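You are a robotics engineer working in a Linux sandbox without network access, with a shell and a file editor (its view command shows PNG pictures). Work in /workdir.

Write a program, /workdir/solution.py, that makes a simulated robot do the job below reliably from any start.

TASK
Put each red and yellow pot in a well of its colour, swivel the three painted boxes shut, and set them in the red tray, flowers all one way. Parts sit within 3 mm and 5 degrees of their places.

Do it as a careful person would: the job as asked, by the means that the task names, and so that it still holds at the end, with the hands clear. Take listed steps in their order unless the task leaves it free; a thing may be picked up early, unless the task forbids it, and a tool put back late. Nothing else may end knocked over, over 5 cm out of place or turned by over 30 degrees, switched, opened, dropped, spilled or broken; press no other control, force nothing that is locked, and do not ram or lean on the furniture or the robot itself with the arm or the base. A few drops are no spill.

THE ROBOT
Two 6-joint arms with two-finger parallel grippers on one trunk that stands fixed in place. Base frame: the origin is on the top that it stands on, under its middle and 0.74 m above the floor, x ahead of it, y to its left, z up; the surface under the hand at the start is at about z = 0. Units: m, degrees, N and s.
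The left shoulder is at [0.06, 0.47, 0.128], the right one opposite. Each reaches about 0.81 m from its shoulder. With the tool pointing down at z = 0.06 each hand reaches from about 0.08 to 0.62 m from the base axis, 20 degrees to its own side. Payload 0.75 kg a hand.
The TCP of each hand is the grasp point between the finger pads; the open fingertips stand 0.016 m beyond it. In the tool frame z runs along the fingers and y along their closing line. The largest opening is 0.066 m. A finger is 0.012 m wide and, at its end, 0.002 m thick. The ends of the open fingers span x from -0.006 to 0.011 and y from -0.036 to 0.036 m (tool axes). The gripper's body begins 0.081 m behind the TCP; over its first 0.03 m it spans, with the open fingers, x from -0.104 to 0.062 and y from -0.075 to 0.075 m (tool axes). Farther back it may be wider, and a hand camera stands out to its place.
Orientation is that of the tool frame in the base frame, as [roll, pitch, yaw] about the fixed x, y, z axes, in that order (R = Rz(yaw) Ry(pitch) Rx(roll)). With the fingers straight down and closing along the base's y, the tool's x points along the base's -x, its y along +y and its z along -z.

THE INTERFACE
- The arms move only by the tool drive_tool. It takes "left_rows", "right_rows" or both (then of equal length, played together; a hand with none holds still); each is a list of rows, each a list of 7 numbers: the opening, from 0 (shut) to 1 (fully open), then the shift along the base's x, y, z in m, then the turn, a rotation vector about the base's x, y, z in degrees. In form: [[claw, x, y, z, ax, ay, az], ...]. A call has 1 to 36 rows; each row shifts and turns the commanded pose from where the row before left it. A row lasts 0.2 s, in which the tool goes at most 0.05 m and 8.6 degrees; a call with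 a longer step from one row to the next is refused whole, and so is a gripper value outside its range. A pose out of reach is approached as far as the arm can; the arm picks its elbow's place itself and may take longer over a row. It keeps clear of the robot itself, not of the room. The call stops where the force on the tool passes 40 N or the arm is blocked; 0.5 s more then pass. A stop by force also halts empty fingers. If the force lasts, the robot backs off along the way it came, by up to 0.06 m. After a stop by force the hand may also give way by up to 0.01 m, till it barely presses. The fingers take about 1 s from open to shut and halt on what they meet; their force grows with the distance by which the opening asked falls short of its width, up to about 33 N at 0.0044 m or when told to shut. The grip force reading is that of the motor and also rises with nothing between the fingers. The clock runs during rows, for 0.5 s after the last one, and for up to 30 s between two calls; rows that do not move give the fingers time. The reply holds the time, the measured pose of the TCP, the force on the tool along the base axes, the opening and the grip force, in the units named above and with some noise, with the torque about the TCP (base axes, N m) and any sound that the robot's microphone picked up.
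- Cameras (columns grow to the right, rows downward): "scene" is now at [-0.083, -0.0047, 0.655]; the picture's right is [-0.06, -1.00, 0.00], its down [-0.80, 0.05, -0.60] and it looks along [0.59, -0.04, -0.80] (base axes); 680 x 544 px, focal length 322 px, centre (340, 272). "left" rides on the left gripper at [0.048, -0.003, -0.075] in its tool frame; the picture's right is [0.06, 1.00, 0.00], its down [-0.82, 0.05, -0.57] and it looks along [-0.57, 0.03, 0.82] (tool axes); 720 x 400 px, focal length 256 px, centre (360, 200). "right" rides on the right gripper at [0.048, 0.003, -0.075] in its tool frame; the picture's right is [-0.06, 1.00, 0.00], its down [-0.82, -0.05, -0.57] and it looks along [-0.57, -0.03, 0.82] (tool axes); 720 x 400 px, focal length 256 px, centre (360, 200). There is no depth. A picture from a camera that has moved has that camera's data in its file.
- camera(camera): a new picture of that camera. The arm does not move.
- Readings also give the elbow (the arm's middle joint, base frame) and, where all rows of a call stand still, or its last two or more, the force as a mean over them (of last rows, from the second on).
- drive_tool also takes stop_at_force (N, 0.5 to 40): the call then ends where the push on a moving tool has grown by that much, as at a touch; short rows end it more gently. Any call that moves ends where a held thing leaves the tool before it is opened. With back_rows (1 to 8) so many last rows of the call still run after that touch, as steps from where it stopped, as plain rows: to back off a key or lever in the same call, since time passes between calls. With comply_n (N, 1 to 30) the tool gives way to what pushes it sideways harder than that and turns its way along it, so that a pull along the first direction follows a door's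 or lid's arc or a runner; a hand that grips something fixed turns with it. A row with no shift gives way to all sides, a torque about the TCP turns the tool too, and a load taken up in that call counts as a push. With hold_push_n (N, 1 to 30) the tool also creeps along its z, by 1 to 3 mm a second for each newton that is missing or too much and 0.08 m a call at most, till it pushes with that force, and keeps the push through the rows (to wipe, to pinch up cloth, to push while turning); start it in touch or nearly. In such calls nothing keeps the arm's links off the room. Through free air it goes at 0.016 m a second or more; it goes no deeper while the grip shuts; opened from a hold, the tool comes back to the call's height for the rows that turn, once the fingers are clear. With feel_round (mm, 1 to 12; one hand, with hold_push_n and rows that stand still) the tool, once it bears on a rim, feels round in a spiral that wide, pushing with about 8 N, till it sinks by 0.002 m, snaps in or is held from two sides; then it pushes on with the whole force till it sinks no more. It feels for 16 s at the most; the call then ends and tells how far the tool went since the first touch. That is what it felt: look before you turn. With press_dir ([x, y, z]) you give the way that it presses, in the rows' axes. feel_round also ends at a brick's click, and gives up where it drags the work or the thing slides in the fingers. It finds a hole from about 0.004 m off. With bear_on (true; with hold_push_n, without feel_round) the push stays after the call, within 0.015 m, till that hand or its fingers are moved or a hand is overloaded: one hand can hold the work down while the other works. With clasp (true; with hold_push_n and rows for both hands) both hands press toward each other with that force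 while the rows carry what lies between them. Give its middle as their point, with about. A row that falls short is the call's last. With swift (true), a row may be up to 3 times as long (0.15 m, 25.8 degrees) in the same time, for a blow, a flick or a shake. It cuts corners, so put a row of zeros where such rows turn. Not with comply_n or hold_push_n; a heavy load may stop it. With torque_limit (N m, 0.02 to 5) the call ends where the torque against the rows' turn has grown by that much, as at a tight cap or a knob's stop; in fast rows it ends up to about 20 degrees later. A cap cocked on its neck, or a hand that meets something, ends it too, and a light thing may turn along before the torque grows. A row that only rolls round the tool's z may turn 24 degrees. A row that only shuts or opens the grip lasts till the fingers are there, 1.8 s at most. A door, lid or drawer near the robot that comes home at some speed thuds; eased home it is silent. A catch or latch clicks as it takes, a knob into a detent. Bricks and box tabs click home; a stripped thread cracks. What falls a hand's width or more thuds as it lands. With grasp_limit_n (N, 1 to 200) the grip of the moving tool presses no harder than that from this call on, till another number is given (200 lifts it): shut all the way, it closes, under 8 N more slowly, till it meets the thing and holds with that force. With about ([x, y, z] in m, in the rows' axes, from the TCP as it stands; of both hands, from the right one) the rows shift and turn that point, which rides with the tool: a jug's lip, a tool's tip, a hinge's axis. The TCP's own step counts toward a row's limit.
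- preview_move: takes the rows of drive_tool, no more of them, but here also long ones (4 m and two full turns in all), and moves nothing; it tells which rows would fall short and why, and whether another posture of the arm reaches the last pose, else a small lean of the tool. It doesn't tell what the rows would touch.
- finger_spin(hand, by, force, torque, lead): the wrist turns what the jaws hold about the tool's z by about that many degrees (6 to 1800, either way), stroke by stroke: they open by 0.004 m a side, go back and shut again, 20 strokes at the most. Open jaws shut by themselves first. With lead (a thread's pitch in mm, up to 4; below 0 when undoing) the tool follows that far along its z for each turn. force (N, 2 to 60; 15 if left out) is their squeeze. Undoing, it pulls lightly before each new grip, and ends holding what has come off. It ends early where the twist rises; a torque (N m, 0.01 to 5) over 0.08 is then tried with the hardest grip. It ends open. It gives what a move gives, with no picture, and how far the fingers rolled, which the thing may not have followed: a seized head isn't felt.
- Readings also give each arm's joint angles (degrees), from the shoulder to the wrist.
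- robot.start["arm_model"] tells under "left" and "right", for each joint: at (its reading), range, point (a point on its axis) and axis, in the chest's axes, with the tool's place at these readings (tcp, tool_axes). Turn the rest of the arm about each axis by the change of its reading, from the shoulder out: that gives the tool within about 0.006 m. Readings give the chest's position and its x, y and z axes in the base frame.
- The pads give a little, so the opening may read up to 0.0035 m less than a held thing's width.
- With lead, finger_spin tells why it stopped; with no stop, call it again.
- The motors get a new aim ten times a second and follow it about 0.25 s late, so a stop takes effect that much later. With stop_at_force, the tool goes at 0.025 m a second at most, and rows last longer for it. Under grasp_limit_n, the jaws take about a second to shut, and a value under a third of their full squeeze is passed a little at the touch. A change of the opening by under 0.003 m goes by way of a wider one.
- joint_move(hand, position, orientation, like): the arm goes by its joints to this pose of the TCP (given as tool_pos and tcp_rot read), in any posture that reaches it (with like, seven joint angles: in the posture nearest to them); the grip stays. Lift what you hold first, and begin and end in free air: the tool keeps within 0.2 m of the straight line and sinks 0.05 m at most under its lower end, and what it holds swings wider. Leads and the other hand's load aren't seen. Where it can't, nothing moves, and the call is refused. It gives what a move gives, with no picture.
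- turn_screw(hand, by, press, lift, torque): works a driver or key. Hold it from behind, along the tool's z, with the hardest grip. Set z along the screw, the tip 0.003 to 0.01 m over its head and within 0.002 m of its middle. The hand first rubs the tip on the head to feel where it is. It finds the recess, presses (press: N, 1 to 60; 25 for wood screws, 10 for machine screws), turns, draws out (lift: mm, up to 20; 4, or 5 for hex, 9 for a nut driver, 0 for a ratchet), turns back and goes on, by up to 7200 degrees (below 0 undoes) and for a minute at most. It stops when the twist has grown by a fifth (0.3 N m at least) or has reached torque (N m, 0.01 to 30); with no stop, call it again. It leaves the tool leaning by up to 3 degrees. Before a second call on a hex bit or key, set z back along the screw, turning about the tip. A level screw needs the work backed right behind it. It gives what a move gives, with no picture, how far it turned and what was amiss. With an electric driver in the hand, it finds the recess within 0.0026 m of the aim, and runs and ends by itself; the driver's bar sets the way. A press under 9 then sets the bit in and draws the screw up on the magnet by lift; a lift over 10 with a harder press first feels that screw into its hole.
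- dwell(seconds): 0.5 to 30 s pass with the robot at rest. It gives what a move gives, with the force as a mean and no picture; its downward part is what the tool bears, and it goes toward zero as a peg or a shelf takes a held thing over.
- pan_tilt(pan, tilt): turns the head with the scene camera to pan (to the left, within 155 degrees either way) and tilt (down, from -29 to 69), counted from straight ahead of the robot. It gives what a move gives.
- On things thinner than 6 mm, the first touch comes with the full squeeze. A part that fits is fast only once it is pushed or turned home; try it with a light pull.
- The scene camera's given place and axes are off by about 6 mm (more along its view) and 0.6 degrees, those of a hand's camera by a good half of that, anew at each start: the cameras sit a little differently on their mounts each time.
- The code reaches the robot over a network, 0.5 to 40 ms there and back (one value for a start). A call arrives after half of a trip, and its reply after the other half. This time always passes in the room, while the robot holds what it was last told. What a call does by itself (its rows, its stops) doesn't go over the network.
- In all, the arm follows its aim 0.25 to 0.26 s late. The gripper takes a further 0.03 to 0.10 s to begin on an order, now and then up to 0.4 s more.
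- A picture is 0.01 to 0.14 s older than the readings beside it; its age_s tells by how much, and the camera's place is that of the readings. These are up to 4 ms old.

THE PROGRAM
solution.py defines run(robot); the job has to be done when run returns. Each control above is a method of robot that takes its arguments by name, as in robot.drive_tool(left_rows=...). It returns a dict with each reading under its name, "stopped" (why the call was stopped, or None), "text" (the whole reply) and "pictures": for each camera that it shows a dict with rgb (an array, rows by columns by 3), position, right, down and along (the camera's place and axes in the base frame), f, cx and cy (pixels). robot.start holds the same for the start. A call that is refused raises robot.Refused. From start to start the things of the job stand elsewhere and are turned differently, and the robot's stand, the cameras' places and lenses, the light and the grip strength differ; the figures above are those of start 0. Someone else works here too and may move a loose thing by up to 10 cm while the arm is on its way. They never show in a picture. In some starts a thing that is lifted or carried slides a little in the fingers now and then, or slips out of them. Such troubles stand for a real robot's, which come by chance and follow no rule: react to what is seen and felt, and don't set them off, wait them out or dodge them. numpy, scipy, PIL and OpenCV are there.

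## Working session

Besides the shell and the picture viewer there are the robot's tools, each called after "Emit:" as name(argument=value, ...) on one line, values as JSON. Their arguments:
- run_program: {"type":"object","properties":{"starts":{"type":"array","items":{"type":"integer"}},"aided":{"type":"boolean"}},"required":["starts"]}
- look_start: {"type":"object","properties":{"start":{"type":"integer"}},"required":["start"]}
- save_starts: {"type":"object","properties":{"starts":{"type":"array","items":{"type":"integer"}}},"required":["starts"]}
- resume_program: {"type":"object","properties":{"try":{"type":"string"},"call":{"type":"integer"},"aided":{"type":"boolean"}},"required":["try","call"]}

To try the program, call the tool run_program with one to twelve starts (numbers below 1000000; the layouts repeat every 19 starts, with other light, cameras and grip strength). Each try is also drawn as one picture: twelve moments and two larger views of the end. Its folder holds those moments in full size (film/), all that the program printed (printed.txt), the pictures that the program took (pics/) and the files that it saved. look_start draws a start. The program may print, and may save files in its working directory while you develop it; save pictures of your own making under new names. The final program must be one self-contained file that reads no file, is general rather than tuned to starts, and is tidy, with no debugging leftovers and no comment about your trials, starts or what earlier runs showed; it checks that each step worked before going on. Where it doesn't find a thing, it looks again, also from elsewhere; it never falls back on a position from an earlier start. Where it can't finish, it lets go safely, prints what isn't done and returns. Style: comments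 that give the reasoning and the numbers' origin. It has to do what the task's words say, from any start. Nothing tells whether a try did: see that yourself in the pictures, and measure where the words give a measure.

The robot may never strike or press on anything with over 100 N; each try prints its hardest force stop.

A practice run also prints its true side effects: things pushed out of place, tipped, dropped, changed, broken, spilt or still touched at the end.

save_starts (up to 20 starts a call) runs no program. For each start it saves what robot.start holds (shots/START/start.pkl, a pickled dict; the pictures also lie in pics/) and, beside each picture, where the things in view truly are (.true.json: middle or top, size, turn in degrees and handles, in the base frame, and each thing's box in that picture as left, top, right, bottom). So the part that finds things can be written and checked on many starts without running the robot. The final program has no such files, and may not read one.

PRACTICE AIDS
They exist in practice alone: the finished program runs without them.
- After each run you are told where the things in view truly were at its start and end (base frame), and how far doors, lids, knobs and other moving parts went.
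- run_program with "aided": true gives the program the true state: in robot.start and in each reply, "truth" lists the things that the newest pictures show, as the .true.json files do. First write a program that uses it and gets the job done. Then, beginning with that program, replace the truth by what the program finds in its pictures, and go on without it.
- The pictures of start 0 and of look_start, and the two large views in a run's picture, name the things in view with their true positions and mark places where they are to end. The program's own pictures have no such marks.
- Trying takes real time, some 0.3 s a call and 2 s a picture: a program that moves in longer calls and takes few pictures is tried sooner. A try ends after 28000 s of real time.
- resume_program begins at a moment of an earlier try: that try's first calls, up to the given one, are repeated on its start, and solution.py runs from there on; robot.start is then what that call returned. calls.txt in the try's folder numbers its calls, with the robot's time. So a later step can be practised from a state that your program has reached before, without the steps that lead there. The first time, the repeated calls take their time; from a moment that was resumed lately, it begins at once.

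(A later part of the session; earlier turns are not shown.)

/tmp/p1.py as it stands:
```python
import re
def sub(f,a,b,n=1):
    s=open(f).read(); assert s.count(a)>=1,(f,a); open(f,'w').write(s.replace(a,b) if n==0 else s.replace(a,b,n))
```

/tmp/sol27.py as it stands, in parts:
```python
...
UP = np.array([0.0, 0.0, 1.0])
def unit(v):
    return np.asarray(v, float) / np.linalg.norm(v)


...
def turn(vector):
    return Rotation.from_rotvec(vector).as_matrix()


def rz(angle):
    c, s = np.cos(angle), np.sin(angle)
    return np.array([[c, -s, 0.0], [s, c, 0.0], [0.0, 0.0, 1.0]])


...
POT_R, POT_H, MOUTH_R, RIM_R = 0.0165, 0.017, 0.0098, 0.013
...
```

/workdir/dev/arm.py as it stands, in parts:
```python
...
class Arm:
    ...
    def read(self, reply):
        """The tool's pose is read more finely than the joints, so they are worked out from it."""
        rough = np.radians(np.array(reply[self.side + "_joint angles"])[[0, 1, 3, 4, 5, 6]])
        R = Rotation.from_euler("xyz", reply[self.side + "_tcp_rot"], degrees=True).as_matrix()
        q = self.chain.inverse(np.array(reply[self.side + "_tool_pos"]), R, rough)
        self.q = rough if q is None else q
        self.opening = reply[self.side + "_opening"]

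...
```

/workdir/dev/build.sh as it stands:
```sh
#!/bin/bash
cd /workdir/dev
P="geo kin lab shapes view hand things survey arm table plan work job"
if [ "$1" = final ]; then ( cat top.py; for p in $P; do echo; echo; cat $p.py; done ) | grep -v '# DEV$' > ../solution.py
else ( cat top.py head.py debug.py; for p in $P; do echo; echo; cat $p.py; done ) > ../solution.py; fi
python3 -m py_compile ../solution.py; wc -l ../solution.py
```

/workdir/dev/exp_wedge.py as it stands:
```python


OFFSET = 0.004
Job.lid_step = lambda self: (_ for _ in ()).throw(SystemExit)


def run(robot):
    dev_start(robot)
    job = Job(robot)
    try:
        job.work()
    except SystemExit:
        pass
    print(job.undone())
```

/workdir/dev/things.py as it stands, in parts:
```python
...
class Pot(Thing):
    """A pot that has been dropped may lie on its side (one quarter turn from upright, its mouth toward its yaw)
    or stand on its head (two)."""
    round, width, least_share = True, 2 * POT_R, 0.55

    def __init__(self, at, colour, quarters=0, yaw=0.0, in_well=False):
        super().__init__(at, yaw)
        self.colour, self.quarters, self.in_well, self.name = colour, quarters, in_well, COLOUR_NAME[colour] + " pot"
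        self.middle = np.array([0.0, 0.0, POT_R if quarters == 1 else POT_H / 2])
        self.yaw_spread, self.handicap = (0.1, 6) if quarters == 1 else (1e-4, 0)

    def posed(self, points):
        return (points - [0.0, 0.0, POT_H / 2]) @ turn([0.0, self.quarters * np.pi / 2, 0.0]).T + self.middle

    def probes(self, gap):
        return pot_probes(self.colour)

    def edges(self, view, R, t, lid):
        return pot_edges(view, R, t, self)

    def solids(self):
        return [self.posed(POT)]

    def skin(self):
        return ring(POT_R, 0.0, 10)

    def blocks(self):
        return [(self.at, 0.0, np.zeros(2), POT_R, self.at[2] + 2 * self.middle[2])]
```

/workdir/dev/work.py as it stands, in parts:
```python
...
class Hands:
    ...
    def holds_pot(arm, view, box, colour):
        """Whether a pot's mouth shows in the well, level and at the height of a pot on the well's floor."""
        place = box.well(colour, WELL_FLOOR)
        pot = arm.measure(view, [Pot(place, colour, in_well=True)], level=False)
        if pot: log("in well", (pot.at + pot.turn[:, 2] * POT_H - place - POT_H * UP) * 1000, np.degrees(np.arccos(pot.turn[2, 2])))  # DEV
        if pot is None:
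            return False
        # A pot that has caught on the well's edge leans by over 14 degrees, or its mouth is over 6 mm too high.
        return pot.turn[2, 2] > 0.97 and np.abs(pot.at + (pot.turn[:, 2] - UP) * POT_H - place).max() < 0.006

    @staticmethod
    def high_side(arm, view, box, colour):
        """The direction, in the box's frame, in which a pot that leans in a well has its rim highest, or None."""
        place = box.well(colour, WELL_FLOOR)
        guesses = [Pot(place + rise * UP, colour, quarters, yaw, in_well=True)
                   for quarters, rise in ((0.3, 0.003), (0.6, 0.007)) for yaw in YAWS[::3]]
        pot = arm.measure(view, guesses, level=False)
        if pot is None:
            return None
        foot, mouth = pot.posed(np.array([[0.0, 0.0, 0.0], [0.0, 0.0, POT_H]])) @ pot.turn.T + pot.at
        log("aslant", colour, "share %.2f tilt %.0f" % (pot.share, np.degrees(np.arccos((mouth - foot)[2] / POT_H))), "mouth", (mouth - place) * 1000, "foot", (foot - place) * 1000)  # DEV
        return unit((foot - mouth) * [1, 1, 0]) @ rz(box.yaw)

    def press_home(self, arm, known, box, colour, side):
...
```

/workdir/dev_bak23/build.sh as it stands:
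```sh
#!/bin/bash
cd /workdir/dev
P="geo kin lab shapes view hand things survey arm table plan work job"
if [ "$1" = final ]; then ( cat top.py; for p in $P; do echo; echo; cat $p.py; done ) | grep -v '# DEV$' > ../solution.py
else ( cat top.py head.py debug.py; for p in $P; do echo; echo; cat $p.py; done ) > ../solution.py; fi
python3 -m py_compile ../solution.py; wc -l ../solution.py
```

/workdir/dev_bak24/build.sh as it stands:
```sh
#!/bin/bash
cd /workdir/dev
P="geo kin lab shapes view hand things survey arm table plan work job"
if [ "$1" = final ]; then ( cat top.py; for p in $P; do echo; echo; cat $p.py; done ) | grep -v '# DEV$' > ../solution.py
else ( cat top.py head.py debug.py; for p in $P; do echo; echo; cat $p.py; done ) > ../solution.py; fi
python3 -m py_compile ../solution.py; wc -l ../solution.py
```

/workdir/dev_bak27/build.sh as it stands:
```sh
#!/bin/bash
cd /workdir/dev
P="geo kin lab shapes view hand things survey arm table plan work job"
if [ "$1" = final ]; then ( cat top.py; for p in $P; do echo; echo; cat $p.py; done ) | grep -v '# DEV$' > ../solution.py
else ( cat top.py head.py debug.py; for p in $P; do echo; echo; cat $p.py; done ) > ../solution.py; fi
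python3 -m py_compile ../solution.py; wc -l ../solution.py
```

```bash
cd /workdir/dev; python3 - <<'E'
exec(open('/tmp/p1.py').read())
sub('things.py','''        self.yaw_spread, self.handicap = (0.1, 6) if quarters == 1 else (1e-4, 0)
''','''        self.yaw_spread, self.handicap = (0.1, 6) if quarters == 1 else (1e-4, 0)
        if in_well:     # a level pot shows its whole rim; a leaning one has about half of it in the well's shade
            self.least_share = 0.45 if quarters else 0.7
''')
sub('things.py','''    """A pot that has been dropped may lie on its side (one quarter turn from upright, its mouth toward its yaw)
    or stand on its head (two)."""''','''    """A pot that has been dropped may lie on its side (one quarter turn from upright, its mouth toward its yaw)
    or stand on its head (two). In a well it may lean by part of a quarter turn."""''')
sub('work.py','''        # A pot that has caught on the well's edge leans by over 14 degrees, or its mouth is over 6 mm too high.
        return pot.turn[2, 2] > 0.97 and np.abs(pot.at + (pot.turn[:, 2] - UP) * POT_H - place).max() < 0.006
''','''        # The rim's fit is good to 3 degrees and 3 mm, and the well lets the pot stand 3 mm off its middle.
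        miss = pot.at + (pot.turn[:, 2] - UP) * POT_H - place
        return pot.turn[2, 2] > np.cos(np.radians(4.0)) and np.abs(miss).max() < 0.006
''')
sub('work.py','''        return unit((foot - mouth) * [1, 1, 0]) @ rz(box.yaw)
''','''        # Wedged between the well's walls, a pot has its mouth near the axis. Any other fit is the well's own paint.
        if np.linalg.norm((mouth - place)[:2]) > 0.0035:
            return None
        return unit((foot - mouth) * [1, 1, 0]) @ rz(box.yaw)
''')
E
grep -n "def into_box" -A22 plan.py; cat job.py
```

```text
139:    def into_box(self, arm, box, point, outward):
140-        """The best rotation in which the closed fingers reach a point in a well, or None. Their flat ends
141-        should lie along the outward direction, so that they span the pot's rim."""
142-        turns = list(itertools.product(YAWS, np.radians([0, 12, 24])))
143-        poses = [(point, attitude(yaw, lean)) for yaw, lean in turns]
144-        merits = self.merits(arm, poses, 0.0, self.table.blocks([box]) + box.blocks()[1:])
145-        k = self.first_reachable(arm, merits - [lean + 0.4 * abs(np.sin(yaw - outward)) for yaw, lean in turns], poses)
146-        return None if k is None else poses[k][1]
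147-
148-    def into_pocket(self, arm, box, grips):
149-        """The middle pocket comes first, as on the leaflet; the first box sets the flowers' direction."""
150-        tray = self.table.tray
151-        placed = [other for other in self.table.boxes if other is not box and other.pocket is not None]
152-        yaws = [yaw for yaw in (tray.yaw, tray.yaw + np.pi)
153-                if all(np.cos(yaw - other.yaw) > 0 for other in placed if other.seated)]
154-        free = [index for index in range(3) if all(other.pocket != index for other in placed)]
155-        targets = [(0.0 if index == 1 else 0.3, box.moved(tray.pocket(index), yaw)) for index in free for yaw in yaws]
156-        return self.move(arm, box, grips, targets, tray)
157-
158-    def free_places(self, thing, arms, near=None, wanted=0.05, vacate=False):
159-        """Free places for a thing within easy reach of these arms, as targets, the best first.
160-        Unless it is to vacate its present place, that counts as free too."""
161-        blocks = self.table.blocks([] if vacate else [thing])
# ---- The job ----

HEAD_POSES = [dict(pan=pan, tilt=tilt) for pan, tilt in ((0, 55), (12, 60), (-12, 60), (0, 48))]
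PATIENCE = 30           # rounds in a row without progress; a search, a hand-over and a retry take half as many
HUNTS = 8               # close looks for a missing pot, before the pots in sight get their turn


class Job(Hands):
    """Surveys the table, does the next step, and so on: pots first, then the lids, then the tray."""

    def __init__(self, robot):
        super().__init__(robot)
        self.hunts, self.looks = 0, 0       # close looks and turns of the head that were in vain
        self.uncovered = []                 # where boxes were put that have been lifted off their hiding places

    def draw_back(self):
        for arm in self.arms:
            self.put_back(arm)
            if arm.setbacks >= 4:       # with no progress between them, a wrong fit may have spoilt its calibration
                arm.forget()
            self.park(arm)
        self.origin = None

    def survey(self):
        picture = self.robot.camera(camera="scene")["pictures"]["scene"]
        view = View(picture)
        self.table.survey(view)
        dev_survey(view, self.table, picture)  # DEV

    def calibrate(self, arm):
        """Looks at the nearest box or the tray, with the wrist turned different ways, teach the arm's errors."""
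        thing = min(self.table.boxes + [self.table.tray], key=lambda thing: abs(arm.polar(thing.at)[1] - 0.35))
        bearing, radius = arm.polar(thing.at)
        tip = thing.at + 0.075 * UP - max(radius - 0.53, 0.0) * rz(bearing)[:, 0]
        arm.claw = FULL_OPENING
        for twist in (-0.8, 0.8):
            pose = tip, attitude(bearing + twist)
            if self.planner.merits(arm, [pose], FULL_OPENING, self.table.blocks())[0] > 0:
                self.travel(arm, pose)
                self.first_sight(arm, thing)
        arm.calibrated = True
        log("error", np.degrees(arm.error[:6]), arm.error[6:9] * 1000, np.degrees(arm.error[9:]))  # DEV

    def hunt_step(self):
        """A hidden pot could be knocked over, so it is sought before anything is moved."""
        table = self.table
        if all(table.missing(colour) <= 0 for colour in WELL_X):
            self.hunts = 0
            return None
        while self.hunts < HUNTS:
            spot = table.hiding_place()
            if spot is None:
                break
            table.searched |= np.linalg.norm(CELLS - spot, axis=2) < 0.02
            look = self.planner.look_at(spot)
            if look:
                self.hunts += 1
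                return self.hunt, spot, *look
        return None

    def uncover_step(self):
        """An open lid can hide a whole pot from every side. So each box is carried off once, the one first
        round which the cameras have seen least."""
        table = self.table
        if all(table.missing(colour) <= 0 for colour in WELL_X):
            return None
        unseen = CELLS[table.unswept & ~table.searched]
        for box in sorted(table.boxes, key=lambda box: -(gap_to(box.blocks()[1:], unseen) < 0.02).sum()):
            move = box.clear_of(self.uncovered, 0.04) and self.planner.aside(box, vacate=True)
            if move:
                self.uncovered.append(move.target)
                return self.carry_aside, move
        return None

    def pot_step(self):
        """Right a toppled pot, make room, or fill the well that is easiest to fill."""
        table, planner = self.table, self.planner
        pots = [pot for pot in table.pots if table.wanted(pot.colour)]
        for pot in (pot for pot in pots if pot.quarters):
            move = best_of(planner.turn_up(arm, pot) for arm in self.arms)
            if move:
                return self.turn_up, move
            move = planner.aside(pot)
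            if move:
                return self.carry_aside, move
        pots = [pot for pot in pots if not pot.quarters]
        grips = {(arm, pot): planner.grips(arm, pot) for arm in self.arms for pot in pots}
        empty = {colour: [box for box in table.boxes if not box.filled[colour]] for colour in WELL_X}

        def fills(arm, pot, grips):
            return best_of(planner.into_well(arm, pot, grips, box) for box in empty[pot.colour])

        # A box that leaves the fingers no room beside a pot is moved first, while it is still empty.
        for pot in pots:
            if max((merit for arm in self.arms for merit, _ in grips[arm, pot]), default=-1) < 0.1:
                box = min(table.boxes, key=lambda box: gap_to(box.blocks(), pot.at))
                move = gap_to(box.blocks(), pot.at) < 0.045 and planner.aside(box)
                if move:
                    return self.carry_aside, move
        moves = []
        for (arm, pot), options in grips.items():
            move = fills(arm, pot, options)
            if move:
                # A pot that only this arm reaches goes first; that spares handing it over later.
                move.merit += 0.5 * (not all(grips[other, pot] for other in self.arms))
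                moves.append(move)
        if moves:
            return self.fill, best_of(moves)
        # No arm can both take a pot and reach an empty well: hand the pot over, or else bring a box nearer.
        for pot in sorted(pots, key=lambda pot: abs(pot.at[1])):
            move = planner.aside(pot, lambda arm, place: fills(
                arm, pot, [(1.0, POT_GRIPS[0])] if place is None else planner.grips(arm, place)))
            if move:
                return self.carry_aside, move
        for box in (box for boxes in empty.values() for box in boxes):
            move = pots and planner.aside(box)
            if move and move.target.apart(box) > 0.02:
                return self.carry_aside, move
        return None

    def lid_step(self):
        """Shut the lid with the most room, or carry a box to where its lid has room."""
        boxes = [box for box in self.table.boxes if not box.shut]
        pushes = [(push, box) for box in boxes for push in (self.planner.push(arm, box) for arm in self.arms) if push]
        if pushes:
            push, box = max(pushes, key=lambda pair: pair[0][0])
            return self.shut, box, *push[1:]
        for box in boxes:
            move = self.planner.aside(box, lambda arm, place: place is None or self.planner.push(arm, place))
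            if move:
                return self.carry_aside, move
        return None

    def tray_step(self):
        """Check the tray after each box, seat the next one, or hand it over to the arm that can."""
        planner = self.planner
        unconfirmed = any(box.pocket is not None and not box.confirmed for box in self.table.boxes)
        look = unconfirmed and planner.look_down(self.table.tray, 0.13)     # from there the whole tray is in view
        if look:
            return self.look_over, *look
        boxes = [box for box in self.table.boxes if not box.seated]
        boxes = [box for box in boxes if box.on_tray] or boxes      # one that lies on the tray is in the others' way
        move = best_of(planner.into_pocket(arm, box, planner.grips(arm, box)) for box in boxes for arm in self.arms)

        def seats(least, arm, place):
            there = place and planner.into_pocket(arm, place, planner.grips(arm, place))
            return place is None or (there and there.merit > least)

        # A move at the end of an arm's reach is the last resort. The new place has to promise clearly more
        # than is asked of it afterwards, or the box would be carried to and fro.
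        for least in (0.3, -np.inf):
            if move and move.merit > least:
                return self.seat, move
            for box in boxes:
                aside = planner.aside(box, functools.partial(seats, least + 0.4))
                if aside:
                    return self.carry_aside, aside
        return None

    def undone(self):
        """What is left of the job, as (count, words)."""
        table = self.table
        boxes = table.boxes + table.unseen
        counts = [(table.wanted(colour), COLOUR_NAME[colour] + " pot(s) not in a well") for colour in WELL_X]
        counts += [(3 - sum(box.shut for box in boxes), "lid(s) not shut"),
                   (3 - sum(box.seated for box in table.boxes), "box(es) not in the tray")]
        return [item for item in counts if item[0]]

    def next_step(self):
        """The step to take now, as (method, its arguments), or None."""
        table = self.table
        if len(table.boxes) < 3 or table.tray is None:
            return None
        for arm in self.arms:
            if not arm.calibrated:
                return self.calibrate, arm
        for box in table.boxes:
            look = not box.checked and self.planner.look_down(box, 0.085)
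            if look:
                return self.look_into, box, *look
        if any(table.wanted(colour) for colour in WELL_X):
            return self.hunt_step() or self.pot_step() or self.uncover_step()
        if not all(box.shut for box in table.boxes):
            return self.lid_step()
        return self.tray_step()

    def search_anew(self):
        self.hunts = 0
        self.table.searched[:] = False

    def look_elsewhere(self):
        """Something is not found, or no way to it: turn the head, and look into the wells and corners again."""
        self.looks += 1
        self.robot.pan_tilt(**HEAD_POSES[self.looks % len(HEAD_POSES)])
        self.search_anew()
        if any(self.table.wanted(colour) for colour in WELL_X):
            for box in self.table.boxes:
                box.checked = False
        log("LOOK ELSEWHERE", self.undone())  # DEV

    def note_setback(self, trouble):
        print("Setback:", trouble)
        log("TROUBLE", trouble, "" if isinstance(trouble, Trouble) else __import__("traceback").format_exc())  # DEV
        if self.bound_for:
            arm = self.bound_for[0]
            arm.setbacks += 1
            self.planner.snags.append(self.bound_for)
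            if self.origin and not arm.load:        # what it had taken may now lie anywhere near
                self.table.mishaps.append(arm.pose()[0] * [1, 1, 0])
                self.search_anew()

    def work(self):
        """Round after round, until nothing is left to do or nothing helps."""
        least, idle = np.inf, 0
        self.robot.pan_tilt(**HEAD_POSES[0])
        while idle < PATIENCE + 3:      # the last rounds serve only to let go and draw back
            idle += 1
            try:
                self.draw_back()
                self.survey()
                left = sum(count for count, _ in self.undone())
                if left < least:
                    least, idle, self.looks = left, 0, 0
                    for arm in self.arms:
                        arm.setbacks = 0
                if idle >= PATIENCE or self.looks >= 2 * len(HEAD_POSES):
                    return
                step = self.next_step()
                if step:
                    dev_step(step)  # DEV
                    step[0](*step[1:])
                elif left:
                    self.look_elsewhere()
                else:
                    return
            except Exception as trouble:    # whatever it was, the next round sets the load down and looks afresh
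                self.note_setback(trouble)


def run(robot):
    dev_start(robot)  # DEV
    job = Job(robot)
    job.work()
    undone = ["%d %s" % item for item in job.undone()]
    print("Not done: " + "; ".join(undone) if undone else "Done.")
```

```bash
cd /workdir/dev; sed -i 's/OFFSET = 0.004$/OFFSET = 0.0052/' exp_wedge.py; ./build.sh; cat exp_wedge.py >> ../solution.py; tail -15 ../solution.py
```

```text
2427 ../solution.py
    print("Not done: " + "; ".join(undone) if undone else "Done.")


OFFSET = 0.0052
Job.lid_step = lambda self: (_ for _ in ()).throw(SystemExit)


def run(robot):
    dev_start(robot)
    job = Job(robot)
    try:
        job.work()
    except SystemExit:
        pass
    print(job.undone())
```

Emit:
run_program(starts=[2014,2016,2017,2021])

```text
start 2014: the program ran to its end; ended at 310 s after 201 calls; force stops 0; side effects: none; picture: runs/031_start2014/film.png
truly, at the start (base frame, m): red gift tray middle [0.321, -0.085, 0.008], turned -119.0 degrees; painted pine box middle [0.268, 0.161, 0.013], turned -129.0 degrees; yellow pot middle [0.116, 0.043, 0.009], turned 46.0 degrees; red pot middle [0.509, -0.279, 0.009], turned -60.0 degrees; painted pine box middle [0.476, 0.279, 0.013], turned -54.0 degrees; yellow pot middle [0.136, -0.166, 0.009], turned 91.0 degrees; red pot middle [0.478, -0.083, 0.009], turned 12.0 degrees; painted pine box middle [0.424, -0.309, 0.013], turned -97.0 degrees; yellow pot middle [0.199, -0.25, 0.009], turned 160.0 degrees; red pot middle [0.342, -0.298, 0.009], turned -63.0 degrees; painted swivel lid middle [0.326, 0.228, 0.03], turned to 130.0 degrees (shut 0.0, open 135.0); painted swivel lid middle [0.436, -0.222, 0.03], turned to 130.0 degrees (shut 0.0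, open 135.0); gift set leaflet middle [0.621, -0.007, 0.133], turned -89.0 degrees; painted swivel lid middle [0.426, 0.352, 0.03], turned to 130.0 degrees (shut 0.0, open 135.0); brass top nut middle [0.298, -0.43, 0.023], turned -90.0 degrees; green bead middle [0.293, -0.505, 0.028], turned -90.0 degrees
truly, at the end (base frame, m): red gift tray middle [0.321, -0.085, 0.008], turned -119.0 degrees; painted pine box middle [0.269, 0.16, 0.013], turned -130.0 degrees; yellow pot middle [0.467, 0.298, 0.011], turned 27.0 degrees; red pot middle [0.253, 0.144, 0.011], turned -117.0 degrees; painted pine box middle [0.479, 0.281, 0.013], turned -52.0 degrees; yellow pot middle [0.286, 0.178, 0.011], turned -119.0 degrees; red pot middle [0.495, 0.264, 0.011], turned 25.0 degrees; painted pine box middle [0.423, -0.309, 0.013], turned -97.0 degrees; yellow pot middle [0.427, -0.287, 0.011], turned 23.0 degrees; red pot middle [0.422, -0.33, 0.011], turned -7.0 degrees; green bead middle [0.293, -0.505, 0.028], turned -90.0 degrees; brass top nut middle [0.298, -0.43, 0.023], turned -90.0 degrees; red bead middle [0.293, -0.585, 0.02], turned -90.0 degrees; short lamp arm middle [0.388, -0.515, 0.012], turned -88.0 degrees; painted swivel lid middle [0.426, 0.352, 0.03], turned to 130.0 degrees (shut 0.0, open 135.0); long lamp arm middle [0.463, -0.525, 0.012], turned -88.0 degrees
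truly, parts that move: painted swivel lid turns from 0 (shut) to 135 (open) degrees: 130 at the start, 130 to 130 on the way, 130 at the end; painted swivel lid turns from 0 (shut) to 135 (open) degrees: 130 at the start, 130 to 130 on the way, 130 at the end; painted swivel lid turns from 0 (shut) to 135 (open) degrees: 130 at the start, 130 to 130 on the way, 130 at the end; painted swivel lid turns from 0 (shut) to 135 (open) degrees: 130 at the start, 130 to 130 on the way, 130 at the end; painted swivel lid turns from 0 (shut) to 135 (open) degrees: 130 at the start, 130 to 130 on the way, 130 at the end; painted swivel lid turns from 0 (shut) to 135 (open) degrees: 130 at the start, 130 to 130 on the way, 130 at the end; painted swivel lid turns from 0 (shut) to 135 (open) degrees: 130 at the start, 130 to 130 on the way, 130 at the end; painted swivel lid turns from 0 (shut) to 135 (open) degrees: 130 at the start, 130 to 130 on the way, 130 at the end
Setback: the red pot is not seen to stand in its well
Setback: the yellow pot is not seen to stand in its well
[(3, 'lid(s) not shut'), (3, 'box(es) not in the tray')]

start 2016: the program ran to its end; ended at 353 s after 214 calls; force stops 0; side effects: none; picture: runs/031_start2016/film.png
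truly, at the start (base frame, m): red gift tray middle [0.307, 0.034, 0.008], turned -90.0 degrees; painted pine box middle [0.179, 0.211, 0.013], turned -92.0 degrees; yellow pot middle [0.227, -0.363, 0.009], turned -24.0 degrees; red pot middle [0.313, -0.132, 0.009], turned -106.0 degrees; painted pine box middle [0.489, 0.29, 0.013], turned -135.0 degrees; yellow pot middle [0.185, -0.02, 0.009], turned 177.0 degrees; red pot middle [0.413, -0.021, 0.009], turned 57.0 degrees; painted pine box middle [0.158, -0.284, 0.013], turned 6.0 degrees; yellow pot middle [0.089, -0.089, 0.009], turned 69.0 degrees; red pot middle [0.374, -0.315, 0.009], turned 28.0 degrees; painted swivel lid middle [0.185, 0.3, 0.03], turned to 130.0 degrees (shut 0.0, open 135.0); gift set leaflet middle [0.559, -0.012, 0.133], turned -89.0 degrees; painted swivel lid middle [0.069, -0.29, 0.03], turned to 130.0 degrees (shut 0.0, open 135.0); brass top nut middle [0.248, -0.43, 0.023], turned -90.0 degrees; painted swivel lid middle [0.553, 0.35, 0.03], turned to 130.0 degrees (shut 0.0, open 135.0); green bead middle [0.243, -0.505, 0.028], turned -90.0 degrees
truly, at the end (base frame, m): red gift tray middle [0.307, 0.034, 0.008], turned -90.0 degrees; painted pine box middle [0.178, 0.212, 0.013], turned -92.0 degrees; yellow pot middle [0.134, -0.288, 0.011], turned -62.0 degrees; red pot middle [0.179, 0.19, 0.011], turned -139.0 degrees; painted pine box middle [0.5, 0.286, 0.013], turned -137.0 degrees; yellow pot middle [0.181, 0.236, 0.011], turned 171.0 degrees; red pot middle [0.482, 0.269, 0.011], turned -58.0 degrees; painted pine box middle [0.157, -0.284, 0.013], turned 6.0 degrees; yellow pot middle [0.521, 0.301, 0.016], turned 49.0 degrees; red pot middle [0.18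, -0.284, 0.011], turned -1.0 degrees; green bead middle [0.243, -0.505, 0.028], turned -90.0 degrees; brass top nut middle [0.248, -0.43, 0.023], turned -90.0 degrees; short lamp arm middle [0.338, -0.515, 0.012], turned -88.0 degrees; red bead middle [0.243, -0.585, 0.02], turned -90.0 degrees; long lamp arm middle [0.413, -0.525, 0.012], turned -88.0 degrees; painted swivel lid middle [0.184, 0.3, 0.03], turned to 130.0 degrees (shut 0.0, open 135.0)
truly, parts that move: painted swivel lid turns from 0 (shut) to 135 (open) degrees: 130 at the start, 130 to 130 on the way, 130 at the end; painted swivel lid turns from 0 (shut) to 135 (open) degrees: 130 at the start, 130 to 130 on the way, 130 at the end; painted swivel lid turns from 0 (shut) to 135 (open) degrees: 130 at the start, 130 to 130 on the way, 130 at the end; painted swivel lid turns from 0 (shut) to 135 (open) degrees: 130 at the start, 130 to 130 on the way, 130 at the end
Setback: the yellow pot is not seen to stand in its well
Setback: the yellow pot is not seen to stand in its well
[(3, 'lid(s) not shut'), (3, 'box(es) not in the tray')]

start 2017: the program ran to its end; ended at 453 s after 269 calls; force stops 1, the hardest at 42 N; side effects: none; picture: runs/031_start2017/film.png
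truly, at the start (base frame, m): red gift tray middle [0.322, 0.072, 0.008], turned -79.0 degrees; painted pine box middle [0.142, 0.178, 0.013], turned 20.0 degrees; yellow pot middle [0.491, 0.111, 0.009], turned -1.0 degrees; red pot middle [0.381, -0.271, 0.009], turned -11.0 degrees; painted pine box middle [0.338, 0.307, 0.013], turned 89.0 degrees; yellow pot middle [0.469, 0.039, 0.009], turned -31.0 degrees; red pot middle [0.472, -0.056, 0.009], turned -58.0 degrees; painted pine box middle [0.124, -0.148, 0.013], turned 55.0 degrees; yellow pot middle [0.142, 0.05, 0.009], turned -96.0 degrees; red pot middle [0.217, -0.153, 0.009], turned -128.0 degrees; painted swivel lid middle [0.334, 0.218, 0.03], turned to 130.0 degrees (shut 0.0, open 135.0); gift set leaflet middle [0.633, 0.063, 0.133], turned -91.0 degrees; painted swivel lid middle [0.058, 0.15, 0.03], turned to 130.0 degrees (shut 0.0, open 135.0); painted swivel lid middle [0.072, -0.219, 0.03], turned to 130.0 degrees (shut 0.0, open 135.0); brass top nut middle [0.298, -0.38, 0.023], turned -90.0 degrees; green bead middle [0.293, -0.455, 0.028], turned -90.0 degrees
truly, at the end (base frame, m): red gift tray middle [0.322, 0.072, 0.008], turned -79.0 degrees; painted pine box middle [0.142, 0.178, 0.013], turned 20.0 degrees; yellow pot middle [0.332, 0.287, 0.011], turned -33.0 degrees; red pot middle [0.138, -0.132, 0.011], turned 16.0 degrees; painted pine box middle [0.333, 0.309, 0.013], turned 92.0 degrees; yellow pot middle [0.121, 0.172, 0.011], turned -133.0 degrees; red pot middle [0.333, 0.334, 0.011], turned -88.0 degrees; painted pine box middle [0.126, -0.149, 0.013], turned 54.0 degrees; yellow pot middle [0.115, -0.167, 0.011], turned -98.0 degrees; red pot middle [0.164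, 0.189, 0.011], turned -150.0 degrees; green bead middle [0.293, -0.455, 0.028], turned -90.0 degrees; red bead middle [0.293, -0.535, 0.02], turned -90.0 degrees; brass top nut middle [0.298, -0.38, 0.023], turned -90.0 degrees; short lamp arm middle [0.388, -0.465, 0.012], turned -88.0 degrees; long lamp arm middle [0.463, -0.475, 0.012], turned -88.0 degrees; marble lamp base middle [0.338, -0.7, 0.084], turned -90.0 degrees
truly, parts that move: painted swivel lid turns from 0 (shut) to 135 (open) degrees: 130 at the start, 130 to 130 on the way, 130 at the end; painted swivel lid turns from 0 (shut) to 135 (open) degrees: 130 at the start, 130 to 130 on the way, 130 at the end; painted swivel lid turns from 0 (shut) to 135 (open) degrees: 130 at the start, 130 to 130 on the way, 130 at the end; painted swivel lid turns from 0 (shut) to 135 (open) degrees: 130 at the start, 130 to 130 on the way, 130 at the end; painted swivel lid turns from 0 (shut) to 135 (open) degrees: 130 at the start, 130 to 130 on the way, 130 at the end; painted swivel lid turns from 0 (shut) to 135 (open) degrees: 130 at the start, 130 to 130 on the way, 130 at the end; painted swivel lid turns from 0 (shut) to 135 (open) degrees: 130 at the start, 130 to 130 on the way, 130 at the end; painted swivel lid turns from 0 (shut) to 135 (open) degrees: 130 at the start, 130 to 130 on the way, 130 at the end
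Setback: the red pot is not seen to stand in its well
Setback: the yellow pot is not seen to stand in its well
Setback: the red pot is not where it was
Setback: the red pot is not seen to stand in its well
Setback: the red pot is not seen to stand in its well
Setback: the left arm was stopped: stopped in row 9 (left hand): the force on the tool passed its limit at 42 N (the readings are from after the stop); the commanded pose is now the measured one
[(3, 'lid(s) not shut'), (3, 'box(es) not in the tray')]

start 2021: the program ran to its end; ended at 1486 s after 719 calls; force stops 11, the hardest at 44 N; side effects: set red is still touched; picture: runs/031_start2021/film.png
truly, at the start (base frame, m): red gift tray middle [0.289, 0.088, 0.008], turned -102.0 degrees; painted pine box middle [0.207, 0.325, 0.013], turned -119.0 degrees; yellow pot middle [0.479, 0.002, 0.009], turned 127.0 degrees; red pot middle [0.3, -0.144, 0.009], turned -145.0 degrees; painted pine box middle [0.44, 0.306, 0.013], turned 108.0 degrees; yellow pot middle [0.542, -0.232, 0.009], turned 77.0 degrees; red pot middle [0.147, -0.295, 0.009], turned -145.0 degrees; painted pine box middle [0.408, -0.19, 0.013], turned -57.0 degrees; yellow pot middle [0.074, -0.075, 0.009], turned -54.0 degrees; red pot middle [0.124, -0.197, 0.009], turned 171.0 degrees; painted swivel lid middle [0.362, -0.114, 0.03], turned to 130.0 degrees (shut 0.0, open 135.0); painted swivel lid middle [0.465, 0.222, 0.03], turned to 130.0 degrees (shut 0.0, open 135.0); painted swivel lid middle [0.253, 0.4, 0.03], turned to 130.0 degrees (shut 0.0, open 135.0); gift set leaflet middle [0.635, 0.07, 0.133], turned -90.0 degrees; brass top nut middle [0.298, -0.38, 0.023], turned -90.0 degrees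; green bead middle [0.293, -0.455, 0.028], turned -90.0 degrees
truly, at the end (base frame, m): red gift tray middle [0.289, 0.088, 0.008], turned -102.0 degrees; painted pine box middle [0.101, 0.24, 0.013], turned 128.0 degrees; yellow pot middle [0.114, 0.224, 0.011], turned 132.0 degrees; red pot middle [0.435, 0.333, 0.011], turned 163.0 degrees; painted pine box middle [0.443, 0.31, 0.013], turned 113.0 degrees; yellow pot middle [0.424, -0.264, 0.011], turned 7.0 degrees; red pot middle [0.424, -0.306, 0.011], turned -147.0 degrees; painted pine box middle [0.422, -0.285, 0.013], turned -92.0 degrees; yellow pot middle [0.454, 0.289, 0.011], turned -14.0 degrees; red pot middle [0.35, -0.457, 0.259], turned -63.0 degrees; green bead middle [0.293, -0.455, 0.028], turned -90.0 degrees; short lamp arm middle [0.388, -0.465, 0.012], turned -88.0 degrees; red bead middle [0.293, -0.535, 0.02], turned -90.0 degrees; brass top nut middle [0.298, -0.38, 0.023], turned -90.0 degrees; long lamp arm middle [0.463, -0.475, 0.012], turned -88.0 degrees; marble lamp base middle [0.338, -0.7, 0.084], turned -90.0 degrees
truly, parts that move: painted swivel lid turns from 0 (shut) to 135 (open) degrees: 130 at the start, 130 to 130 on the way, 130 at the end; painted swivel lid turns from 0 (shut) to 135 (open) degrees: 130 at the start, 130 to 130 on the way, 130 at the end; painted swivel lid turns from 0 (shut) to 135 (open) degrees: 130 at the start, 130 to 130 on the way, 130 at the end; painted swivel lid turns from 0 (shut) to 135 (open) degrees: 130 at the start, 129.7 to 131.3 on the way, 129.7 at the end; painted swivel lid turns from 0 (shut) to 135 (open) degrees: 130 at the start, 130 to 130 on the way, 130 at the end; painted swivel lid turns from 0 (shut) to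 135 (open) degrees: 130 at the start, 130 to 130 on the way, 130 at the end; painted swivel lid turns from 0 (shut) to 135 (open) degrees: 130 at the start, 130 to 130 on the way, 130 at the end; painted swivel lid turns from 0 (shut) to 135 (open) degrees: 130 at the start, 130 to 130 on the way, 130 at the end
was stopped: stopped in row 6 (right hand): the force on the tool passed its limit at 42 N (the readings are from after the stop); the commanded pose is now the measured one
Setback: the right hand did not get round the box
Setback: the right hand did not get round the box
Setback: the right arm was stopped: stopped in row 6 (right hand): the force on the tool passed its limit at 42 N (the readings are from after the stop); the commanded pose is now the measured one
Setback: the right hand did not get round the box
Setback: the right arm was stopped: stopped in row 6 (right hand): the force on the tool passed its limit at 42 N (the readings are from after the stop); the commanded pose is now the measured one
Setback: the right arm was stopped: stopped in row 6 (right hand): the force on the tool passed its limit at 40 N (the readings are from after the stop); the commanded pose is now the measured one
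Setback: the right hand did not get round the box
Setback: the right arm was stopped: stopped in row 6 (right hand): the force on the tool passed its limit at 42 N (the readings are from after the stop); the commanded pose is now the measured one
Setback: the right hand did not get round the box
Setback: the right hand did not get round the box
Setback: the right hand did not get round the box
Setback: the right arm was stopped: stopped in row 6 (right hand): the force on the tool passed its limit at 41 N (the readings are from after the stop); the commanded pose is now the measured one
Setback: the right arm was stopped: stopped in row 7 (right hand): the force on the tool passed its limit at 40 N (the readings are from after the stop); the commanded pose is now the measured one
Setback: the right hand did not get round the box
Setback: the right arm was stopped: stopped in row 5 (right hand): the force on the tool passed its limit at 40 N (the readings are from after the stop); the commanded pose is now the measured one
Setback: the right hand did not get round the box
Setback: the right hand did not get round the box
Setback: the right hand did not get round the box
Setback: the right arm was stopped: stopped in row 6 (right hand): the force on the tool passed its limit at 40 N (the readings are from after the stop); the commanded pose is now the measured one
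Setback: the right hand did not get round the box
Setback: the right hand did not get round the box
[(np.int64(1), 'red pot(s) not in a well'), (3, 'lid(s) not shut'), (3, 'box(es) not in the tray')]
```

```bash
cd /workdir/runs; for r in 031_start2014 031_start2016 031_start2017; do echo == $r; grep -E "STEP|OFFSET|pressed|aslant|TROUBLE|in well|STOP" $r/log.txt | cut -c1-150 | grep -v calibrate; done
```

```text
== 031_start2014
   36 STEP fill right red pot (334,-293)->(414,-326) merit 2.45 grip x0 z8 yaw 30 lean 0 open 48
   63 OFFSET [2.2 6.  1.9]
   67 in well [-0.1  1.4 -0.2] 8.917587694407063
   67 TROUBLE the red pot is not seen to stand in its well 
   71 STEP look_into [ 415.8 -303.7] right 
   75 aslant 3 share 0.73 tilt 26 mouth [-0.3  0.1 19.3] foot [4.5 5.7 4. ]
   84 pressed [ 0.2 -0.7  2.6] [-0.8  0.6  0. ]
   89 in well [ 1.1  1.5 -1.1] 1.2540387496993166
   92 STEP fill right yellow pot (192,-246)->(417,-281) merit 2.37 grip x0 z8 yaw 60 lean 0 open 48
  120 OFFSET [-0.8 -3.7  1.4]
  124 in well [ 1. -1. -1.] 0.5401892564165872
  128 STEP fill right red pot (497,-272)->(245,145) merit 2.01 grip x0 z8 yaw 105 lean 34 open 48
  155 OFFSET [-1.3  3.7  0.8]
  159 in well [-1.4  1.8 -0.5] 0.05765905730468528
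  166 STEP fill left yellow pot (109,46)->(452,300) merit 1.88 grip x0 z8 yaw 345 lean 0 open 48
  197 OFFSET [ 5.6  1.6 -0. ]
  201 in well [ 2.3 -0.6 -0.9] 0.9617088544995034
  204 STEP fill left yellow pot (129,-162)->(274,181) merit 1.47 grip x0 z8 yaw 270 lean 34 open 48
  236 OFFSET [5.1 1.5 2.2]
  240 in well [0.3 1.  1.2] 24.882094072477734
  240 TROUBLE the yellow pot is not seen to stand in its well 
  243 STEP look_into [260. 163.] left 
  248 in well [-1.3  1.8 -0.6] 0.9699632727186039
  248 in well [ 0.1 -0.   3.2] 5.93621980817121
  248 aslant 4 share 1.00 tilt 23 mouth [-0.   0.2 19.7] foot [ 5.  -4.3  4.1]
  257 pressed [ 1.9 -0.6  3. ] [0. 1. 0.]
  260 in well [-1.3  1.8 -0.8] 1.2027807737561467
  260 in well [ 2.4  0.6 -1. ] 0.731613702215848
  264 STEP fill left red pot (468,-79)->(482,264) merit 1.28 grip x0 z8 yaw 300 lean 34 open 48
  302 OFFSET [ 5.7 -0.3  0.7]
  306 in well [ 2.1  1.2 -0.6] 1.5582607776153783
== 031_start2016
   36 STEP fill right red pot (364,-311)->(172,-278) merit 2.46 grip x0 z8 yaw 30 lean 0 open 48
   60 OFFSET [-1.7 -4.6 -0.1]
   63 in well [-0.  -2.2 -1. ] 0.9015883722147695
   66 STEP fill right yellow pot (219,-360)->(126,-284) merit 2.39 grip x0 z8 yaw 60 lean 0 open 48
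   85 OFFSET [-2.6 -4.3  2.1]
   89 in well [ 0.3 -0.3 -0.2] 14.490975780947995
   89 TROUBLE the yellow pot is not seen to stand in its well 
   92 STEP look_into [ 149.  -281.3] right 
   98 in well [-0.2 -1.8 -1.3] 0.7771460981774941
   98 in well [-0.9  0.   0.2] 14.676120159767008
   98 aslant 4 share 1.00 tilt 18 mouth [-1.   0.3 16.1] foot [-5.5 -2.6 -0.1]
  106 pressed [0.6 0.3 2.5] [-0.9 -0.5  0. ]
  111 in well [-0.2 -1.8 -1.5] 0.3532115897819568
  111 in well [-1.2 -1.8 -0.8] 0.4253710479444762
  116 STEP fill left yellow pot (177,-19)->(171,234) merit 1.93 grip x0 z8 yaw 285 lean 0 open 48
  143 OFFSET [3.6 3.5 0.2]
  147 in well [ 1.9  1.  -1.1] 1.0065929322628533
  151 STEP fill left yellow pot (80,-87)->(494,307) merit 1.64 grip x0 z8 yaw 270 lean 0 open 48
  189 OFFSET [ 6.3  1.  -0. ]
  193 TROUBLE the yellow pot is not seen to stand in its well 
  198 STEP look_into [479.8 290.8] left 
  204 aslant 4 share 0.94 tilt 42 mouth [ 0.1 -0.3 17. ] foot [-8.2  7.6  4.4]
  217 pressed [-0.5  0.5 -0.5] [ 0. -1.  0.]
  225 aslant 4 share 0.85 tilt 39 mouth [-0.7  0.7 19.4] foot [ 9.5 -2.3  6.2]
  236 pressed [ 2.8 -0.5 13.3] [-0.5  0.9  0. ]
  242 aslant 4 share 0.88 tilt 39 mouth [-0.6  1.4 17.6] foot [10.  -0.6  4.5]
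  253 pressed [ 2.3 -0.6 13.4] [-0.6  0.8  0. ]
  260 aslant 4 share 0.83 tilt 39 mouth [-0.6  1.3 17.7] foot [ 9.9 -0.6  4.5]
  265 STEP fill left red pot (304,-130)->(169,190) merit 1.56 grip x0 z8 yaw 300 lean 34 open 48
  300 OFFSET [ 3.8 -0.4  0.9]
  304 in well [ 1.9  0.7 -0.8] 0.8631793120663777
  309 STEP fill left red pot (402,-19)->(475,271) merit 1.40 grip x0 z8 yaw 345 lean 24 open 48
  343 OFFSET [-6.5 -1.5  0.5]
  347 in well [-2.1 -1.9 -0.5] 0.822154219462555
== 031_start2017
   38 STEP fill right red pot (381,-270)->(142,-128) merit 2.48 grip x0 z8 yaw 30 lean 0 open 48
   64 OFFSET [-3.  -4.4  0.6]
   68 TROUBLE the red pot is not seen to stand in its well 
   73 STEP look_into [ 129.4 -146.6] right 
   80 aslant 3 share 0.73 tilt 32 mouth [ 0.4  0.6 17.8] foot [-5.8 -5.8  3.3]
   93 pressed [-0.   0.2  3.2] [-1.   0.1  0. ]
   99 in well [-1.3 -1.4 -0.4] 0.2068333418362573
  105 STEP fill left yellow pot (493,106)->(342,275) merit 2.27 grip x0 z8 yaw 315 lean 12 open 48
  133 OFFSET [-5.5  0.4 -0. ]
  137 in well [-1.4 -0.2 -1.6] 0.5612063316769137
  141 STEP fill right yellow pot (147,48)->(115,-166) merit 1.93 grip x0 z8 yaw 75 lean 0 open 48
  173 OFFSET [ 5.7  1.4 -0.2]
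  177 in well [ 2.5  0.6 -1.3] 0.6996960807333111
  181 STEP fill left yellow pot (472,35)->(127,165) merit 1.63 grip x0 z8 yaw 315 lean 12 open 48
  220 OFFSET [0.1 5.7 0. ]
  224 TROUBLE the yellow pot is not seen to stand in its well 
  231 STEP look_into [148.7 173.8] left 
  236 aslant 4 share 0.79 tilt 30 mouth [ 0.3  0.  20.1] foot [-0.2  8.5  5.3]
  244 pressed [ 1.1 -3.5 12.3] [0.3 1.  0. ]
  248 aslant 4 share 0.81 tilt 28 mouth [ 0.3  0.1 19.6] foot [-0.3  8.   4.6]
  256 pressed [-0.8 -2.3  3.2] [0.3 1.  0. ]
  260 in well [ 0.2  1.9 -0.8] 0.5822787822250102
  264 STEP fill left red pot (220,-153)->(340,321) merit 1.50 grip x0 z8 yaw 300 lean 24 open 48
  273 TROUBLE the red pot is not where it was 
  280 STEP fill left red pot (471,-60)->(339,321) merit 1.50 grip x0 z8 yaw 300 lean 34 open 48
  313 OFFSET [-4.2  2.2 -0.5]
  323 TROUBLE the red pot is not seen to stand in its well 
  327 STEP look_into [337.9 300.7] left 
  332 in well [-0.5 -0.1  4. ] 4.0377815960989185
  332 aslant 3 share 0.83 tilt 29 mouth [-0.4  0.9 18. ] foot [7.9 0.2 3.2]
  332 in well [-1.3  0.3 -0.7] 0.9084635049061455
  339 pressed [0.9 1.3 3. ] [-0.1 -1.   0. ]
  343 in well [ 0.3  2.7 -2.1] 0.3477806390092274
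  343 in well [-1.4  0.3 -0.8] 0.6533593099902789
  346 STEP fill right red pot (188,-211)->(169,182) merit 1.37 grip x0 z8 yaw 105 lean 34 open 48
  392 OFFSET [-6.2  1.5 -1.4]
  396 TROUBLE the red pot is not seen to stand in its well 
  404 STEP look_into [149.6 174.2] left 
  409 aslant 3 share 0.67 tilt 35 mouth [ 0.8 -0.2 18.4] foot [-8.6  1.8  4.4]
  409 in well [ 0.2  1.9 -0.9] 0.7616862683179937
  420 STOP left t: 419.9 | left_tool_pos: [0.1592, 0.1841, 0.0459] | left_tcp_rot: [-178.6, 0.3, 166.2] | left_wrist_force: [0.3, -0.9, 1.0] | left_mo
  420 TROUBLE the left arm was stopped: stopped in row 9 (left hand): the force on the tool passed its limit at 42 N (the readings are from after the 
  424 STEP look_into [149.4 174.1] left 
  430 aslant 3 share 0.62 tilt 35 mouth [ 0.7 -0.4 19.2] foot [-8.9  0.6  5.2]
  430 in well [ 0.1  2.  -0.7] 0.757457145151062
  443 pressed [ 6.2 -3.8 13.1] [-0.9  0.4  0. ]
  449 in well [ 0.6  2.6 -1.3] 0.8334269639022663
  449 in well [ 0.2  1.8 -1.2] 0.8706591750669638
```

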